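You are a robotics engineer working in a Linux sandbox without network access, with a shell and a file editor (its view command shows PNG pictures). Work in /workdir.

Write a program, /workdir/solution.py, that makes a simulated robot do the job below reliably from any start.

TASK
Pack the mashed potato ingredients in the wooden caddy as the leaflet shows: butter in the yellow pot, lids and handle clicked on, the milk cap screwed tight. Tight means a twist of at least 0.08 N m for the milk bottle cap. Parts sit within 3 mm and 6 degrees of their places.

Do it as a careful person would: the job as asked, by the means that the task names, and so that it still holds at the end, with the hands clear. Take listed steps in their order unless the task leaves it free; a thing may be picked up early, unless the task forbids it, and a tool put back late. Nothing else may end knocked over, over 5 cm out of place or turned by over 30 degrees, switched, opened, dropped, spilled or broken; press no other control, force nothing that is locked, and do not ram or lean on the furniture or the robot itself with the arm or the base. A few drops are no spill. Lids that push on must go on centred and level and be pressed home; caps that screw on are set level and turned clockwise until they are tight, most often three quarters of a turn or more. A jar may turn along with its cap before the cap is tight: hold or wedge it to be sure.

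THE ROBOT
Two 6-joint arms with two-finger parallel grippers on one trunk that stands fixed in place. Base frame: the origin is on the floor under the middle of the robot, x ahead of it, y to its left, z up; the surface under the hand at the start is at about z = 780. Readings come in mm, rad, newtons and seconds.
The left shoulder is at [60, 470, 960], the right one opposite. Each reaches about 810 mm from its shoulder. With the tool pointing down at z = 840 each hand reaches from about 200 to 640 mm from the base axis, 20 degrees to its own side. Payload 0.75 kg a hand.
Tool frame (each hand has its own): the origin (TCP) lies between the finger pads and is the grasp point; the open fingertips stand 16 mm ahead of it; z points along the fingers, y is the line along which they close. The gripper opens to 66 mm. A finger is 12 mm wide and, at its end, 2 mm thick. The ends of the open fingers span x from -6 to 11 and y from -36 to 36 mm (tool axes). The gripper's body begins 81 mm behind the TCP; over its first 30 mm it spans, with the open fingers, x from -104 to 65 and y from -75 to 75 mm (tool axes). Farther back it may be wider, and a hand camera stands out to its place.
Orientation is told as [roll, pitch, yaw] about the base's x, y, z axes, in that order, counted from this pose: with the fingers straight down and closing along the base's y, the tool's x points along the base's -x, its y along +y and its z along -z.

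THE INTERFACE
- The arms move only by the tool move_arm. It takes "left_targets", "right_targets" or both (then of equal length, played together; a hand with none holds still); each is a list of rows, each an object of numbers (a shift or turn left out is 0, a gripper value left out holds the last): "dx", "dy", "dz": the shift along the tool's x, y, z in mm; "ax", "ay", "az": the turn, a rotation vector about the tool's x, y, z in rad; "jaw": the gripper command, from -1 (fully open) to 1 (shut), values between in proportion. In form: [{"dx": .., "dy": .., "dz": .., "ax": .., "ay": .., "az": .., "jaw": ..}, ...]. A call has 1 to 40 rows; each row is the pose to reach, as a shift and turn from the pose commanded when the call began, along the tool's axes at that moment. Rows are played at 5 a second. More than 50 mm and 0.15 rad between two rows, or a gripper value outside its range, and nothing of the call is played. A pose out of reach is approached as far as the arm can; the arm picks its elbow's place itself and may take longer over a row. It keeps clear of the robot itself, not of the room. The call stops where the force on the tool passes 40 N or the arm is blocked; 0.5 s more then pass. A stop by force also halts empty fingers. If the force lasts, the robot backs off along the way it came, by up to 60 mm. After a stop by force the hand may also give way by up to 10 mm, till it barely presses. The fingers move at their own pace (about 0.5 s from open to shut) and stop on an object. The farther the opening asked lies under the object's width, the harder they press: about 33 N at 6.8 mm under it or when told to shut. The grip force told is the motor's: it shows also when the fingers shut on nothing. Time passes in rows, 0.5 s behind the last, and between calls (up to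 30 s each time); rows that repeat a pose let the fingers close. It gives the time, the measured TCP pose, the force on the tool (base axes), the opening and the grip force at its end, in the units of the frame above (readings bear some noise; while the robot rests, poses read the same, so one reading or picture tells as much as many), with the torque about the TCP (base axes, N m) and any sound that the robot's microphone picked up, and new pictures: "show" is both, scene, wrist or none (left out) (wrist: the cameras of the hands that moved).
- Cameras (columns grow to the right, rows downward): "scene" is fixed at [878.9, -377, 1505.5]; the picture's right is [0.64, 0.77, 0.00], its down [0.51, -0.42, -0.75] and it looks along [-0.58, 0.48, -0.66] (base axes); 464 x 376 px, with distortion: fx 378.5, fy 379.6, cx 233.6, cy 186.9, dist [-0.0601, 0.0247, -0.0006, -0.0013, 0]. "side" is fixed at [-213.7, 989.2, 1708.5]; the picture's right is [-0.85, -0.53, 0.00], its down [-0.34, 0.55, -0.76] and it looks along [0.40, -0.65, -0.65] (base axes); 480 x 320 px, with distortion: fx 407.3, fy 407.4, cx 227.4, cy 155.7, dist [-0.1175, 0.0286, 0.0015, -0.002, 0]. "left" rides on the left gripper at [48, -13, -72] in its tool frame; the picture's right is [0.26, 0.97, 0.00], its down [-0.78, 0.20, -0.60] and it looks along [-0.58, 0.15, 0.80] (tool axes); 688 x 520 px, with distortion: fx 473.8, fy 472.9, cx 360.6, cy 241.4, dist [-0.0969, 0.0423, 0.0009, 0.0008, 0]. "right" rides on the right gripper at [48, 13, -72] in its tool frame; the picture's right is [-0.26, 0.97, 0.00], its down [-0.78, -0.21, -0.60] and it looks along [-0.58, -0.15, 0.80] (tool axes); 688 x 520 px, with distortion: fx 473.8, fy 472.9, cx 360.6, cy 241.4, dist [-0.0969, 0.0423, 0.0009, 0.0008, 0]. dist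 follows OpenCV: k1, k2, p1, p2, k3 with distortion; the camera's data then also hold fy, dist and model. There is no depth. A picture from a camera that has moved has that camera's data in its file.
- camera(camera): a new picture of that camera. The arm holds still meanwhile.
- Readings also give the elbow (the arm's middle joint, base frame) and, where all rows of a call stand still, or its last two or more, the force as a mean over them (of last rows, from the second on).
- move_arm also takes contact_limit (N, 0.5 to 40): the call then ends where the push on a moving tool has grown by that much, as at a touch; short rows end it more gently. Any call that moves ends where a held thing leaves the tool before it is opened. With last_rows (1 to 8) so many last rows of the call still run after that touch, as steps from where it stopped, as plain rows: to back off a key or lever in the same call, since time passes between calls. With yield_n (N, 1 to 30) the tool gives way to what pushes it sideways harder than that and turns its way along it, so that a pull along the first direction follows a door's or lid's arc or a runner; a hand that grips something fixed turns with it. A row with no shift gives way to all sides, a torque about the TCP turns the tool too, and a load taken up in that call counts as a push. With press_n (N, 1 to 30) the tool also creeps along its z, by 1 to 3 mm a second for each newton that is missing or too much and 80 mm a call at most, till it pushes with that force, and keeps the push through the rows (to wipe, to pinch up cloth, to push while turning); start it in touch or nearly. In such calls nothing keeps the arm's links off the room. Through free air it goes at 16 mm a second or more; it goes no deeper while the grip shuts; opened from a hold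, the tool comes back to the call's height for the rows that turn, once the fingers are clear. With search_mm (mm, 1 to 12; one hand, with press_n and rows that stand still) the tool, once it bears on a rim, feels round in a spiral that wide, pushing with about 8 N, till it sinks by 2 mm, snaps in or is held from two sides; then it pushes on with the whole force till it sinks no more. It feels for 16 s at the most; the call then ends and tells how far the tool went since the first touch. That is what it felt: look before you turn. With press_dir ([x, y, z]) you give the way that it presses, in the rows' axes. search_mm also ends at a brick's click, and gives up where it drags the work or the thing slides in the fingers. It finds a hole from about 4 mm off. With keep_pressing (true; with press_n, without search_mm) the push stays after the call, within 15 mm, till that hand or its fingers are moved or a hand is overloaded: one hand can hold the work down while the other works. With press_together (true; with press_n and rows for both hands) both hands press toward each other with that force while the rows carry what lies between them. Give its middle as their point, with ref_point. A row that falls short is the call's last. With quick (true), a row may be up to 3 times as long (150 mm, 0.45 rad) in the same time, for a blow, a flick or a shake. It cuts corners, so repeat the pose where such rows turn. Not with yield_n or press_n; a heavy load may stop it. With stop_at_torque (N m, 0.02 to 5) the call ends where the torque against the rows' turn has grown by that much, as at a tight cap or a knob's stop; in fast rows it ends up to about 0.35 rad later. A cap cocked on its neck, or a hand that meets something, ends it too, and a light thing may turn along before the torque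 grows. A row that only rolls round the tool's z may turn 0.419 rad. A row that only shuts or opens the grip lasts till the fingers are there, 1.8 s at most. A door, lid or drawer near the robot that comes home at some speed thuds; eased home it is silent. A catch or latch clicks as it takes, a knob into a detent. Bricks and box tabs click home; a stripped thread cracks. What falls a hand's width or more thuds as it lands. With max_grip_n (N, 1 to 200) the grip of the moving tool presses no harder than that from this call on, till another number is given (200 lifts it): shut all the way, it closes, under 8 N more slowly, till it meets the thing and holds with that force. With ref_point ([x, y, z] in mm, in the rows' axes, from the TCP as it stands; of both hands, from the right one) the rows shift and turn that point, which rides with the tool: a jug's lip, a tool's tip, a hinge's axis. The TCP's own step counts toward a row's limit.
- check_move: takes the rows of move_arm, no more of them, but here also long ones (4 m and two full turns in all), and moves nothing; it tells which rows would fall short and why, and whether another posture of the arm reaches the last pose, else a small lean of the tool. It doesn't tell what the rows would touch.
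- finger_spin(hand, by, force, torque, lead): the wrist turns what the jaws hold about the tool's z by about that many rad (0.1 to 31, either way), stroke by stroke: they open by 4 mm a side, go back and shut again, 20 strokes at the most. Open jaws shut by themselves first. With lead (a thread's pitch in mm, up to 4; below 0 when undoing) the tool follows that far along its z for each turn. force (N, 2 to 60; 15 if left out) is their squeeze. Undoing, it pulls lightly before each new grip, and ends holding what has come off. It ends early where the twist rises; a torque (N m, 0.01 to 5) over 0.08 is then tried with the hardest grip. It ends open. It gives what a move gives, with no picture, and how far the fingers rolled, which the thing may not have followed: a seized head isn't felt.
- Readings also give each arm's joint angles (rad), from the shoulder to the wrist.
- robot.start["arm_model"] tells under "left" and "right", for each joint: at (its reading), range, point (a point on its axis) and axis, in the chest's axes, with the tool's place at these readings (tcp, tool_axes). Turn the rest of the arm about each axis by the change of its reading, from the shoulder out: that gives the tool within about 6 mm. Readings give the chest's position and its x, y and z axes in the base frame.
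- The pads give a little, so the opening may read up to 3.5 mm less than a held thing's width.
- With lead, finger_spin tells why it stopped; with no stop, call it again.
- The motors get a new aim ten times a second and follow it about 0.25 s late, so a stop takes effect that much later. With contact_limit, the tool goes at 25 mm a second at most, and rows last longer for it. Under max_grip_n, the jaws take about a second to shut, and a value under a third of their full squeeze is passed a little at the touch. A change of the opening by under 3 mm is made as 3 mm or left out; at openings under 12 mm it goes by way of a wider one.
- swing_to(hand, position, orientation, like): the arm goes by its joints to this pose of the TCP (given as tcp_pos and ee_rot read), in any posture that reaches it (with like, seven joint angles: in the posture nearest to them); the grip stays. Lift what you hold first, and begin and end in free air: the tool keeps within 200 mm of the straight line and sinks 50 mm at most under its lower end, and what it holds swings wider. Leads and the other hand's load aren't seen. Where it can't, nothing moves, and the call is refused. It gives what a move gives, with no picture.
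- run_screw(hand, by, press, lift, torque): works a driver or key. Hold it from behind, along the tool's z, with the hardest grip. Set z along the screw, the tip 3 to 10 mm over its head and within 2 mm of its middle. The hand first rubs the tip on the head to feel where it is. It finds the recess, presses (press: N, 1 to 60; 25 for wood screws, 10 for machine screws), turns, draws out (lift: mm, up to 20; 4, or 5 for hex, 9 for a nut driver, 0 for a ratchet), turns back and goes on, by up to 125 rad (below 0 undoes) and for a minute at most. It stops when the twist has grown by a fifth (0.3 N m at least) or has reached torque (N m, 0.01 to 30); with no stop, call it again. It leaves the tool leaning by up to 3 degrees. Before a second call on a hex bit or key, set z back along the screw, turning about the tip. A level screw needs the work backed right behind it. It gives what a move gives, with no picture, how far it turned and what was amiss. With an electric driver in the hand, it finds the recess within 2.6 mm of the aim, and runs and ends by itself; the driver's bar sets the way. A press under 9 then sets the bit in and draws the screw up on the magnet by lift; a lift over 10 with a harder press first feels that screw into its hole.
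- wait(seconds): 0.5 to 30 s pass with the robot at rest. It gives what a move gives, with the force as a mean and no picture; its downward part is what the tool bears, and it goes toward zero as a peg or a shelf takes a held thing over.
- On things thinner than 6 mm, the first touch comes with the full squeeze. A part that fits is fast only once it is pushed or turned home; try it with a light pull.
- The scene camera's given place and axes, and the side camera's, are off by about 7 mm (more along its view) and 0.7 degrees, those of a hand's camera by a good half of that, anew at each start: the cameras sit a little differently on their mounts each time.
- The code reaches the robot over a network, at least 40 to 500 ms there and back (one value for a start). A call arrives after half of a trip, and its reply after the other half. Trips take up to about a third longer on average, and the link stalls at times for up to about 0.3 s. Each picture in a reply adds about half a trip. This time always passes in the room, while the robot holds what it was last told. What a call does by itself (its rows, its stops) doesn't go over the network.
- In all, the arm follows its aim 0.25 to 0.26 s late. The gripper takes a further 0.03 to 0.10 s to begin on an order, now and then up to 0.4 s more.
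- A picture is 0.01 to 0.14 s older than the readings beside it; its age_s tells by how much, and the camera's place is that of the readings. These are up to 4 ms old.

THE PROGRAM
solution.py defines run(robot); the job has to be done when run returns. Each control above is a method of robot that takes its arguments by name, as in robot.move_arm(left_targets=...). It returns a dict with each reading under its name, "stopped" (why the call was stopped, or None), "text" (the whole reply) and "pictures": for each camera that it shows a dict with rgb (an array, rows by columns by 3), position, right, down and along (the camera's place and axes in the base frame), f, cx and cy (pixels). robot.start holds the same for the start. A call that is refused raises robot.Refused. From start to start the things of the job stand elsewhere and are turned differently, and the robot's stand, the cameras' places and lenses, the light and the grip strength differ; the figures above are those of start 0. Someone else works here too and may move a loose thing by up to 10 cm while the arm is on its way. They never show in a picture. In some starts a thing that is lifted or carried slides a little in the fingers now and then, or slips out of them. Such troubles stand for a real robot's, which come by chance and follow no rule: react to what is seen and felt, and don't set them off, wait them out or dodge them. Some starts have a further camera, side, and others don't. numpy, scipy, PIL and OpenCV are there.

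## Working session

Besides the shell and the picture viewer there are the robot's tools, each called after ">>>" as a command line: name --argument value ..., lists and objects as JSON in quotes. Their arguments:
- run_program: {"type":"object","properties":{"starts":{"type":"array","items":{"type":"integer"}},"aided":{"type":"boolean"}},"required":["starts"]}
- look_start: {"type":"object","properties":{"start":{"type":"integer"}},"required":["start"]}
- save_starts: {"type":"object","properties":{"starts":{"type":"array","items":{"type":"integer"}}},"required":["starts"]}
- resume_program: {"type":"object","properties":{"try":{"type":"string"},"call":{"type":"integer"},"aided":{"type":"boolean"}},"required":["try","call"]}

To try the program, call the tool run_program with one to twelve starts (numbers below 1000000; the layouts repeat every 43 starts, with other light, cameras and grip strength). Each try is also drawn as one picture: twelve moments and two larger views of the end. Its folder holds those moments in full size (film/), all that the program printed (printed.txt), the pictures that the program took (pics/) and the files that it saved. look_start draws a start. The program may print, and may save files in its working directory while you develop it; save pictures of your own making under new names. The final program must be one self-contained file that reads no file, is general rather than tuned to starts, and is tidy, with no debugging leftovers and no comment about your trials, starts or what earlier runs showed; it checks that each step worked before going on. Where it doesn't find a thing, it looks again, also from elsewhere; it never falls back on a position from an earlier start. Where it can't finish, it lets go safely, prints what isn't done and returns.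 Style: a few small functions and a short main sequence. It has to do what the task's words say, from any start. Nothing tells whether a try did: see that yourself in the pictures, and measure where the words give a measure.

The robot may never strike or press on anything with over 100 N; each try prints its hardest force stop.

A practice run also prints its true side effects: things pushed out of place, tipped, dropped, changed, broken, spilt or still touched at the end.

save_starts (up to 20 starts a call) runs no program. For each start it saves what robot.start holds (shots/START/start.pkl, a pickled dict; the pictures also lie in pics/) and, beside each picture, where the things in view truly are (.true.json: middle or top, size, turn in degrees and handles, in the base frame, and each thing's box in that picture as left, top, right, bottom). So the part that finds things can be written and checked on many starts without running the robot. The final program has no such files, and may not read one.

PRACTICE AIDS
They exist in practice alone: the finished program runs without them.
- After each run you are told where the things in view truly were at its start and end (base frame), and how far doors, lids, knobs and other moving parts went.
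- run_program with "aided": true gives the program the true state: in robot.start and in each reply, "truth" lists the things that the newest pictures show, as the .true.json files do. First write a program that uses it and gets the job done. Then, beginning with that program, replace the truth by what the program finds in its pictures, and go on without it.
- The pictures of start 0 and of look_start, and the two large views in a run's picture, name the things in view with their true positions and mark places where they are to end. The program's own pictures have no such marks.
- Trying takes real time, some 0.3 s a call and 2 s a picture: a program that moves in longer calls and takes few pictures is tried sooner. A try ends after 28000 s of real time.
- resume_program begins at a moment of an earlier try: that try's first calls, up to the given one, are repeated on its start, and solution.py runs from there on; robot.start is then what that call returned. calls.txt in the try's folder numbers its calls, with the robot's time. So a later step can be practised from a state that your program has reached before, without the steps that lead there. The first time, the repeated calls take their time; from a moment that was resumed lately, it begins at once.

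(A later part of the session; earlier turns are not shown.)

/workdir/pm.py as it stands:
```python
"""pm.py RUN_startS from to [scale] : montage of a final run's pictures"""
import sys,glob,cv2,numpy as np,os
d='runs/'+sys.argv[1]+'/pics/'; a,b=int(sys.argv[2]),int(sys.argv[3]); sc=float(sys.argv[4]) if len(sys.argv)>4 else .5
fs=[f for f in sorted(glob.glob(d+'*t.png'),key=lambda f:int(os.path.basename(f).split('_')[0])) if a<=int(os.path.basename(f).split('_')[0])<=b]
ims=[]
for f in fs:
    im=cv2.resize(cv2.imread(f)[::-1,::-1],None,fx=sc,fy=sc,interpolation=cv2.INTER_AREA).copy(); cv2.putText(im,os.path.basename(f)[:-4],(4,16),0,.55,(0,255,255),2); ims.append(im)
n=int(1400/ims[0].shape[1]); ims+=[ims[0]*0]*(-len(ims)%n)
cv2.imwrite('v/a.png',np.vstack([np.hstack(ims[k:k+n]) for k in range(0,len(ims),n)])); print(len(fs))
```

```bash
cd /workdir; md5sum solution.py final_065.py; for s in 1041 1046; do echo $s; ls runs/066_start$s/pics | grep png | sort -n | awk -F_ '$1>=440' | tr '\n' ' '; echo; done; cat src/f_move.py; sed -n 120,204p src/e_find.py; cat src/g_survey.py
```

```text
f675f4ad6b0e7e7a19fd028aea831b7b  solution.py
f675f4ad6b0e7e7a19fd028aea831b7b  final_065.py
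1041
455_left.png 464_left.png 467_left.png 479_left.png 482_left.png 489_left.png 503_left.png 507_left.png 517_left.png 533_left.png 536_left.png 545_left.png 557_left.png 561_right.png 569_right.png 583_right.png 586_right.png 596_right.png 617_right.png 620_right.png 622_right.png 624_right.png 628_right.png 700_right.png 702_right.png 705_right.png 707_right.png 710_right.png 712_right.png 715_right.png 725_right.png 727_right.png 730_right.png 739_right.png 744_right.png 755_right.png 774_right.png 777_right.png 789_right.png 795_right.png 803_right.png 807_right.png 815_right.png 828_right.png 831_right.png 837_right.png 849_right.png 852_left.png 854_left.png 858_left.png 867_left.png 869_left.png 872_left.png 881_left.png 882_left.png 884_left.png 887_right.png 889_right.png 891_right.png 896_left.png 906_right.png 908_right.png 914_right.png 916_right.png 920_right.png 922_right.png 926_right.png 928_right.png 938_left.png 940_left.png 942_left.png 945_left.png 948_right.png 950_right.png 952_right.png 
1046
446_left.png 458_left.png 463_right.png 470_right.png 480_right.png 484_right.png 494_right.png 549_right.png 552_right.png 555_right.png 557_right.png 560_right.png 562_right.png 564_right.png 566_right.png 568_right.png 570_right.png 572_right.png 574_right.png 579_left.png 582_left.png 584_left.png 586_left.png 588_left.png 590_left.png 592_left.png 594_left.png 598_right.png 601_right.png 603_right.png 605_right.png 608_right.png 610_right.png 612_right.png 615_right.png 617_right.png 619_right.png 621_right.png 623_right.png 628_left.png 630_left.png 632_left.png 634_left.png 636_left.png 638_left.png 640_left.png 642_left.png 647_right.png 650_right.png 652_right.png 654_right.png 657_right.png 659_right.png 661_right.png 663_right.png 665_right.png 667_right.png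 669_right.png 671_right.png 676_left.png 679_left.png 681_left.png 683_left.png 685_left.png 687_left.png 689_left.png 691_left.png 695_right.png 698_right.png 700_right.png 702_right.png 705_right.png 707_right.png 709_right.png 711_right.png 713_right.png 715_right.png 718_right.png 720_right.png 725_left.png 727_left.png 729_left.png 731_left.png 733_left.png 735_left.png 737_left.png 739_left.png 743_right.png 746_right.png 748_right.png 750_right.png 754_right.png 756_right.png 758_right.png 760_right.png 762_right.png 764_right.png 766_right.png 768_right.png 773_left.png 775_left.png 777_left.png 779_left.png 781_left.png 783_left.png 785_left.png 787_left.png 792_right.png 802_right.png 804_right.png 806_right.png 809_left.png 824_right.png 827_right.png 829_right.png 833_right.png 836_right.png 838_right.png 840_right.png 843_right.png 845_right.png 847_right.png 849_right.png 851_right.png 853_right.png 855_right.png 857_right.png 860_right.png 862_right.png 865_right.png 868_right.png 870_right.png 872_right.png 875_right.png 877_right.png 880_right.png 882_right.png 884_right.png 886_right.png 888_right.png 890_right.png 895_left.png 897_left.png 899_left.png 901_left.png 903_left.png 905_left.png 907_left.png 909_left.png 913_right.png 916_right.png 918_right.png 920_right.png 923_right.png 926_right.png 928_right.png 930_right.png 932_right.png 934_right.png 936_right.png 938_right.png 941_right.png 943_right.png 946_right.png 949_right.png 951_right.png 953_right.png 956_right.png 958_right.png 960_right.png 962_right.png 964_right.png 966_right.png 968_right.png 970_right.png 973_right.png 975_right.png 982_right.png 985_right.png 987_right.png 990_right.png 


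# ---------------------------------------------------------------- moving about

class Bench:
    """The two arms and the parts, as far as they are known."""

    def __init__(self, robot):
        self.robot, (self.caddy, *self.parts) = robot, kit()
        self.arms = [Arm(robot, "left"), Arm(robot, "right")]
        self.arms[0].other, self.arms[1].other = self.arms[::-1]

    def things(self, *ignored):
        """The parts that lie about, as (shape, pose) pairs."""
        held = [arm.held for arm in self.arms]
        return [part.body for part in [self.caddy, *self.parts] if part.pose is not None and part not in (*ignored, *held)]

    def obstacles(self, *ignored):
        return [(BOARD, np.eye(4)), (ROOM, np.eye(4))] + self.things(*ignored)


def cheapest(options, surcharge):
    """Of sorted (cost, option) pairs, the one that costs least with its surcharge."""
    best = np.inf, None
    for cost, option in options:
        if cost >= best[0]:
            break
        best = min(best, (cost + surcharge(option), option), key=first)
    return best


def choices(options, surcharge, apart):
    """The cheapest of (cost, posture) pairs one after another, each that far (rad) from those before it."""
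    options = sorted(options, key=first)
    while (q := cheapest(options, surcharge)[1]) is not None:
        yield q
        options = [option for option in options if np.abs(option[1] - q).max() > apart]


def raised(arm, q, height):
    """A posture above q with the tool at that height, drawn in towards the shoulder as far as reach demands."""
    T = arm.true(q)
    inward = unit((arm.base[:3, 3] - T[:3, 3]) * [1, 1, 0])
    for pull in (0, 15, 35, 60, 100, 150):
        above = arm.angles(shifted(T, max(height - T[2, 3], 0) * Z + pull * inward))
        if arm.room(above) >= min(arm.room(q) - 0.01, 0.05):
            return above
    return q


def tilt_of(arm, q):
    """How far (rad) the held part is from upright in that posture."""
    return angle_between((arm.true(q) @ arm.grasp)[:3, 2], Z) if arm.held else 0


def upright(arm, q, most):
    """The posture near q, with the wrist where it is, in which the held part leans by no more than that."""
    if tilt_of(arm, q) <= most:
        return q
    wrist, axis = arm.forearm(q)[:3, 3], unit(np.cross((arm.true(q) @ arm.grasp)[:3, 2], Z))
    return arm.angles(pose(wrist, turn(axis * (tilt_of(arm, q) - most))) @ pose(-wrist) @ arm.true(q))


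def route(bench, arm, goal):
    """Postures that lead up, across and down to the goal at the least height that keeps well clear, or None."""
    bodies, ends = bench.obstacles() + arm.other.bodies, (arm.joints, goal)
    gaps = lambda dots: np.array([clearance(dots, [body], 25) for body in bodies])
    least = np.minimum(np.minimum(*(gaps(arm.dots(q)) for q in ends)) - 2, 8)
    level = partial(upright, arm, most=max(tilt_of(arm, q) for q in ends) + 0.04)

    def leg(a, b, margin):
        way = list(map(level, arm.arc(a, b))) if np.abs(a - b).max() > 1e-3 else []
        halfway = [(p + q) / 2 for p, q in zip([a] + way, way)] if np.min(margin) < 15 else []
        order = way[len(way) // 2:] + way[:len(way) // 2] + halfway
        return way if all((gaps(arm.dots(q)) > margin).all() for q in order) else None

    def exits(end):
        for change in np.random.default_rng(0).normal(0, 0.2, (120, 6)):
            q = raised(arm, level(end + change), 120)
            if arm.room(q) > 0 and gaps(arm.dots(q)).min() > 20 and leg(end, q, least) is not None:
                yield q

    lifts = [[raised(arm, q, height) for q in ends] for height in (-100, 80, 105, 130, 160, 200, 260, 330)]
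    odd_ways = ((least, detour, pair) for pair in zip(*map(exits, ends)) for detour in (0, 1))
    for margin, detour, (out, back) in chain(product((20, 10, least), (0, 1), lifts), odd_ways):
        stops = [out, *[arm.home] * detour, back]
        legs = [(a, b, margin) for a, b in zip(stops, stops[1:])] + [(arm.joints, out, least), (back, goal, least)]
        ways = list(takewhile(lambda way: way is not None, (leg(*leg_ends) for leg_ends in legs)))
        if len(ways) == len(legs):
            return (ways[-2] + sum(ways[:-2], []) + ways[-1])[:-1] + [goal]
    return None


def travel(bench, arm, goal):
    way = route(bench, arm, goal) if np.abs(goal - arm.joints).max() > 0.01 else []
    if way is None:
        raise Trouble(f"the {arm.hand} hand finds no free way")
    arm.follow(way)


def park(bench, arm):
    if np.abs(arm.home - arm.joints).max() > 0.1 and not arm.held:
        travel(bench, arm, arm.home)


def aim(bench, arm, target, distance, heading, dip=1.1, sights=np.zeros((0, 3)), covers=(), firmness=1):
    """Brings the camera near a wanted view of the target, where it sees the sights; headings count to the other side."""
    bodies, view = bench.obstacles() + arm.other.bodies, copy(arm.view)

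    def surcharge(q):
        if arm.room(q) < 0.02 or clearance(arm.dots(q), bodies) < 15:
            return np.inf
        view.pose = arm.true(q) @ arm.mount
        hidden = (~view.sees(sights, [*covers, *arm.other.bodies])).sum() / max(len(sights), 1)
        return 5 * hidden + (45 - clearance(arm.dots(q), arm.other.bodies, 45)) / 20

    changes = product(np.arange(-1.6, 1.7, 0.2), np.arange(-0.5, 0.31, 0.1), (0.9, 1, 1.15, 1.3, 1.5))
    options = [(firmness * abs(swing) + 1.5 * abs(nod) + 3 * abs(scale - 1),
                arm.angles(camera_pose(arm, np.array(target), distance * scale, swing - arm.side * heading, dip + nod)))
               for swing, nod, scale in changes]
    for q in islice(choices(options, surcharge, 0.3), 4):
        with suppress(Trouble):
            return travel(bench, arm, q)
    raise Trouble(f"the {arm.hand} hand cannot look at {np.round(target)}")


def caddy_guesses(bench, view):
    """Ever wider sets of poses at which to look for the caddy."""
    here = levelled(bench.caddy.pose, 0)
    yield [here]
    yield [shifted(here, by) for by in corners((-10, 0, 10), (-10, 0, 10), [0])]
    if np.linalg.norm((view.pose - here)[:3, 3]) > 250:
        lids = [part for part in bench.parts if part.packed and part.kind == "lid"]
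        yield [levelled(search_caddy(view, reach, lids), 0) for reach in (0.15, 0.3, 0.5)]


def track(bench, view, covers=()):
    """Follows the caddy, which slides when it is touched, and with it all that is packed; tells whether it is seen."""
    dividers = [part for part in bench.parts if part.packed and part.kind == "divider"]
    shape = sum((part.shape.moved(part.place) for part in dividers), CADDY)
    doubt, bodies = spread(3, 3, 1.5, 0.005, 0.005, 0.02), [*bench.things(bench.caddy, *dividers), *covers]
    for guesses in caddy_guesses(bench, view):
        fit = max((Search(shape, T, doubt, [view], bodies) for T in guesses), key=lambda fit: fit.quality)
        note(view, 'track', bench.caddy, fit)  # dev
        if fit.quality > 0.55 and fit.count > 40:
            move_caddy(bench, fit.pose)
            return True
    return False


def move_caddy(bench, T):
    change, bench.caddy.pose = T @ inverse(bench.caddy.pose), T
    for part in bench.parts:
        if part.packed:
            part.pose = change @ part.pose


def look(arm):
    """A new picture, with what the hands hide in it."""
    view = arm.snap()
    view.covers = arm.other.bodies
    return view


def find_caddy(bench, arm):
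    """Finds the camera's mount and the caddy, from one view after another until one fits."""
    views = [arm.view]
    for distance, heading in ((470, 0.9), (400, 0.6), (430, 1.1), (380, 0.2), (450, 0.7), (350, 0.9)):
        aim(bench, arm, (0, 0, 0), distance, heading)
        views.append(arm.snap())
        arm.base = inverse(search_caddy(views[-1])) @ arm.base
        if len(views) > 2 and fit_mount(arm, views) and locate(arm, views[-1], [], 3):
            return
    raise Trouble(f"the {arm.hand} camera does not find the caddy")
    means = [total / (count + 0.3 * len(samples[colour])) for colour, (total, count) in sums.items()]
    return np.sqrt(means[0] * np.prod(means[1:], axis=0) ** (1 / len(means[1:])))


def edge_scores(part, views, poses):
    """The same for a long part, by its edges alone."""
    edges, total, count = part.shape.edges(500 * Y)[::3].astype(np.float32), 0, 0
    for view in views:
        own = (inverse(view.pose) @ poses).astype(np.float32)
        R = own[:, :3, :3].transpose(0, 2, 1)
        values, seen = view.evidence("edge", edges[:, :3] @ R + own[:, None, :3, 3], edges[:, 3:] @ R)
        total, count = total + (values * seen).sum(1), count + seen.sum(1)
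    return total / (count + 0.3 * len(edges))


def ground(points, margin=0):
    """The height of what lies under the points, with the board taken as wider by a margin."""
    x, y = points[..., 0], points[..., 1]
    on_board = (x > BOARD_X[0] - margin) & (x < BOARD_X[1] + margin) & (np.abs(y) < BOARD_Y[1] + margin)
    return np.where((np.abs(x) < 72) & (np.abs(y) < 109), FLOOR, np.where(on_board, 0, TABLE))


def rests(part, ys, lying):
    """Poses in which a round part can rest between two values of y: upright, astride the board's edge, or lying."""
    radius, found = part.profile[0][0], []

    def add(axes, feet):
        poses = np.tile(pose(axes=axes), (len(feet), 1, 1))
        poses[:, :3, 3] = feet
        found.append(poses[(feet[:, 1] > min(ys)) & (feet[:, 1] < max(ys))])

    step = 7 if lying else 4
    spots = np.dstack(np.meshgrid(np.arange(-170, 200, step), np.arange(min(ys), max(ys), step), 0)).reshape(-1, 3)
    spots = spots + np.outer(ground(spots), Z)
    if lying:
        for heading in np.arange(0, 6.2, np.pi / 9):
            axes = turn(heading * Z) @ turn(np.pi / 2 * Y)
            add(axes, spots + radius * Z - axes[:, 2] * part.height / 2)
        return np.vstack(found)
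    add(np.eye(3), spots)
    if part.closes and part.seat.packed:
        add(np.eye(3), part.home[:3, 3] + corners(range(-15, 16, 3), range(-15, 16, 3), (0, 4)))
    for edge, over in product(frame(BOARD_X, BOARD_Y, 0, 4), np.arange(-0.1 * radius, radius, 3)):
        along = edge[0, 3:]
        axes = turn(np.arcsin(min(-TABLE / (radius + over), 0.7)) * along)
        add(axes, edge[:, :3] + over * axes @ np.cross(along, Z))
    return np.vstack(found)


def falls(part):
    """Poses in which a long part can have come down, with its foot about where it was last known to be."""
    last, found = levelled(part.last, ground(part.last[:3, 3])), []
    feet = last @ [pose(by) for by in corners(range(-16, 17, 8), range(-24, 25, 3), (0, 12))]
    for yaw, roll in product(np.linspace(-0.2, 0.2, 11), np.linspace(-2, 2, 21)):
        axes = turn(yaw * Z) @ turn(roll * X)
        found.append(feet @ pose(-(part.dots @ axes[2]).min() * Z, axes))
    return np.vstack(found)


def refit(part, guess, views, bodies, sideways):
    """The best fit of a part's edges near a guess."""
    widths = (6, 4, 2, 1) if sideways > 2 else (3, 2, 1)
    spins = np.arange(0, 1.5, 0.26) if isinstance(part, Cube) else [0]
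    fits = [Fit(part.shape, guess @ pose(axes=turn(spin * Z)), part.rest_doubt(guess, sideways), views, bodies, widths)
            for spin in spins]
    return max(fits, key=lambda fit: fit.quality)


def best_rest(part, views, bodies, ys, lying):
    """The score and pose of the best place for a part in the views."""
    poses, scoring = (rests(part, ys, lying), part_scores) if isinstance(part, Round) else (falls(part), edge_scores)
    score = partial(scoring, part, views)
    scores = np.concatenate([score(poses[k:k + 8000]) for k in range(0, len(poses), 8000)])
    middles, found = poses[:, :3, 3] + poses[:, :3, 2] * part.height / 2, []
    for _ in range(20):
        k = scores.argmax()
        if clearance(apply(poses[k], part.dots[part.dots[:, 2] > part.height / 5]), bodies) > -4:
            fit = refit(part, climb(score, poses[k], part.rest_doubt(poses[k], 2), 3, 64), views, bodies, 2)
            misses = sum(np.linalg.norm((place - fit.pose)[:3, 3]) < 12 for place in part.missed)
            found.append((np.sqrt(score(fit.pose[None])[0] * fit.quality) - 0.06 * misses, fit.pose))
            isinstance(part, Round) or print('      cand', '%.2f %.2f %.2f' % (scores[k], score(fit.pose[None])[0], fit.quality), fmt(apply(fit.pose, part.height / 2 * Z)), fmt(fit.pose[:3, 2]))  # dev
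        scores[(np.linalg.norm(middles - middles[k], axis=1) < 15) & (poses[:, :3, 2] @ poses[k, :3, 2] > 0.97)] = 0
        if len(found) == 6:
            break
    return max(found, key=first, default=(0, None))


# ---------------------------------------------------------------- surveying the table

CLOSE_UPS = [((40, -40), 200, 0.9), ((20, 0), 200, 0.0), ((0, -20), 200, 1.7)]
SURVEY = [((0, 0), 340, 0.0), ((0, 20), 330, 1.5), ((0, 190), 370, 0.7), ((10, 320), 390, 1.5), ((-10, 440), 370, 1.3),
          ((-40, 420), 380, 0.0), ((-30, 230), 380, 0.0), ((60, 380), 370, 0.6)]
EASIEST_FIRST = ["lid", "pot", "cube", "bottle", "cap", "shaker", "top"]


def survey(bench, arm, stops):
    """Pictures of the arm's own side of the table; they calibrate the arm as long as nothing is packed."""
    park(bench, arm.other)
    arm.set_jaws(OPEN)
    views = []
    for (x, y), distance, heading in stops:
        with suppress(Trouble):
            aim(bench, arm, (x, arm.side * y, 0), distance, heading, 1.15 if distance > 250 else 0.95)
        views.append(look(arm))
        if not any(part.packed for part in bench.parts):
            locate(arm, views[-1], bench.things(bench.caddy))
        views[-1].balance([bench.caddy.body])
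    return views


def seek(bench, part, views, ys, enough):
    """Takes the likeliest place for a part between two values of y as its pose, if it scores enough."""
    ignored = [part, part.seat] if part.closes and part.seat.packed else [part]
    for view in views:
        view.mask = view.clear(bench.things(bench.caddy, *ignored))
    bodies = bench.things(*ignored) + [(BOARD, np.eye(4))]
    score, T = best_rest(part, views, bodies, ys, False)
    if score < 0.6 and part.height > 40:
        score, T = max((score, T), best_rest(part, views, bodies, ys, True), key=first)
    print('    seek', part.name, '%.2f' % score, T is not None and fmt([*T[:3, 3], np.degrees(np.arccos(T[2, 2]))]))  # dev
    part.pose = T if score > enough - part.leniency else None
    return part.pose is not None


def find_parts(bench, arm):
    """Surveys one side of the table for the parts that belong there."""
    views = survey(bench, arm, SURVEY)
    lost = [part for part in bench.parts if part.pose is None and part.side == arm.side]
    for part in sorted(lost, key=lambda part: (EASIEST_FIRST.index(part.kind), part.name)):
        seek(bench, part, views, (-20 * arm.side, 540 * arm.side), 0.4)


def find_again(bench, part):
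    """Looks for a part about the place where it was last known to be, then on both sides of the table."""
    if part.last is not None:
        x, y = part.last[:2, 3]
        arm = bench.arms[int(y < 0)]
        views = survey(bench, arm, [((x, abs(y)), 340, heading) for heading in (0, 0.75, 1.5)])
        if seek(bench, part, views, (y - 140, y + 140), 0.52):
            return
    for arm in bench.arms[::part.side]:
        if seek(bench, part, survey(bench, arm, SURVEY), (-120 * arm.side, 600 * arm.side), 0.42):
            return
    part.missed.clear()
    raise Trouble(f"the {part.name} is not to be seen")
```

View /workdir/runs/066_start1046/film.png

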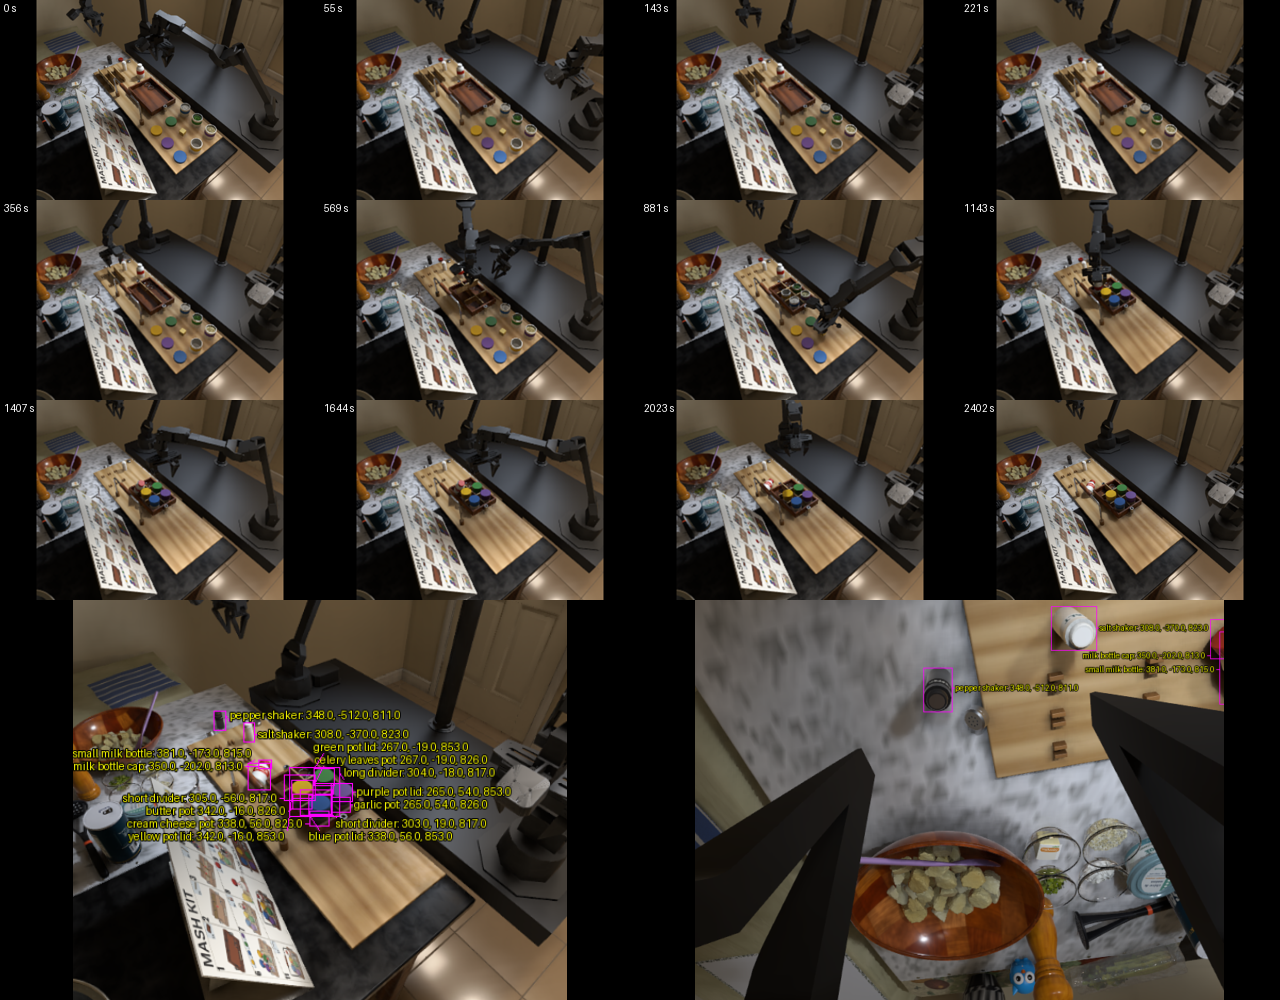

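```bash
cd /workdir && python3 pm.py 066_start1046 480 566 0.5 && cp v/a.png v/c1046.png && python3 pm.py 066_start1046 790 835 0.5 && cp v/a.png v/c1046b.png && python3 pm.py 066_start1041 586 740 0.4 && cp v/a.png v/c1041.png; for s in 1046 1041; do echo $s; awk '{print $1, $2, $2-p; p=$2}' runs/066_start$s/calls.txt | sed -n $([ $s = 1046 ] && echo 455,535p || echo 550,670p) | awk '{printf "%s:%.1f ", $1, $3}'; echo; done
```

```text
11
9
18
1046
455:1.4 456:6.6 457:1.0 458:1.4 459:6.4 460:1.5 461:1.3 462:1.7 463:1.3 464:6.6 465:1.0 466:1.4 467:6.6 468:1.4 469:1.4 470:6.6 471:1.0 472:1.3 473:6.4 474:1.4 475:1.6 476:1.3 477:1.4 478:1.4 479:6.6 480:1.0 481:1.4 482:6.6 483:1.3 484:6.7 485:0.9 486:1.4 487:6.6 488:1.4 489:1.4 490:1.5 491:1.4 492:1.3 493:1.8 494:1.6 495:3.2 496:0.8 497:1.4 498:3.4 499:0.7 500:3.6 501:0.8 502:3.6 503:0.8 504:2.2 505:5.2 506:0.8 507:5.2 508:0.8 509:3.6 510:0.8 511:3.6 512:0.8 513:2.6 514:0.8 515:4.8 516:0.8 517:3.4 518:0.8 519:3.6 520:0.8 521:6.4 522:1.2 523:6.2 524:2.4 525:0.8 526:5.2 527:0.8 528:3.6 529:0.8 530:3.8 531:0.8 532:2.6 533:0.8 534:4.8 535:0.8 
1041
550:1.5 551:1.4 552:1.5 553:8.4 554:1.4 555:3.6 556:1.1 557:2.1 558:1.5 559:4.1 560:1.8 561:1.4 562:1.7 563:4.3 564:0.9 565:4.1 566:3.5 567:0.9 568:3.7 569:0.9 570:3.8 571:0.9 572:2.6 573:6.3 574:2.3 575:0.9 576:2.3 577:2.7 578:1.5 579:1.5 580:1.5 581:2.9 582:1.5 583:4.1 584:1.5 585:1.5 586:1.5 587:1.6 588:4.5 589:1.3 590:1.5 591:4.3 592:1.5 593:4.5 594:1.3 595:1.5 596:4.6 597:1.4 598:4.8 599:1.2 600:1.3 601:4.3 602:1.5 603:4.5 604:1.2 605:1.5 606:4.6 607:1.5 608:1.5 609:4.5 610:1.3 611:1.5 612:4.3 613:1.7 614:1.5 615:4.4 616:1.3 617:1.3 618:4.5 619:1.5 620:1.5 621:4.6 622:1.3 623:1.5 624:4.4 625:1.4 626:4.5 627:1.3 628:1.4 629:4.5 630:1.5 631:1.5 632:1.5 633:4.5 634:1.2 635:1.6 636:4.3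 637:1.5 638:1.4 639:4.5 640:1.5 641:2.1 642:1.4 643:2.7 644:1.5 645:0.8 646:5.9 647:0.9 648:1.8 649:4.6 650:0.9 651:3.3 652:0.9 653:1.6 654:4.5 655:0.8 656:2.8 657:0.8 658:1.9 659:3.3 660:0.8 661:2.2 662:2.9 663:1.5 664:1.5 665:1.5 666:1.4 667:2.7 668:1.5 669:0.8 670:3.9 
```

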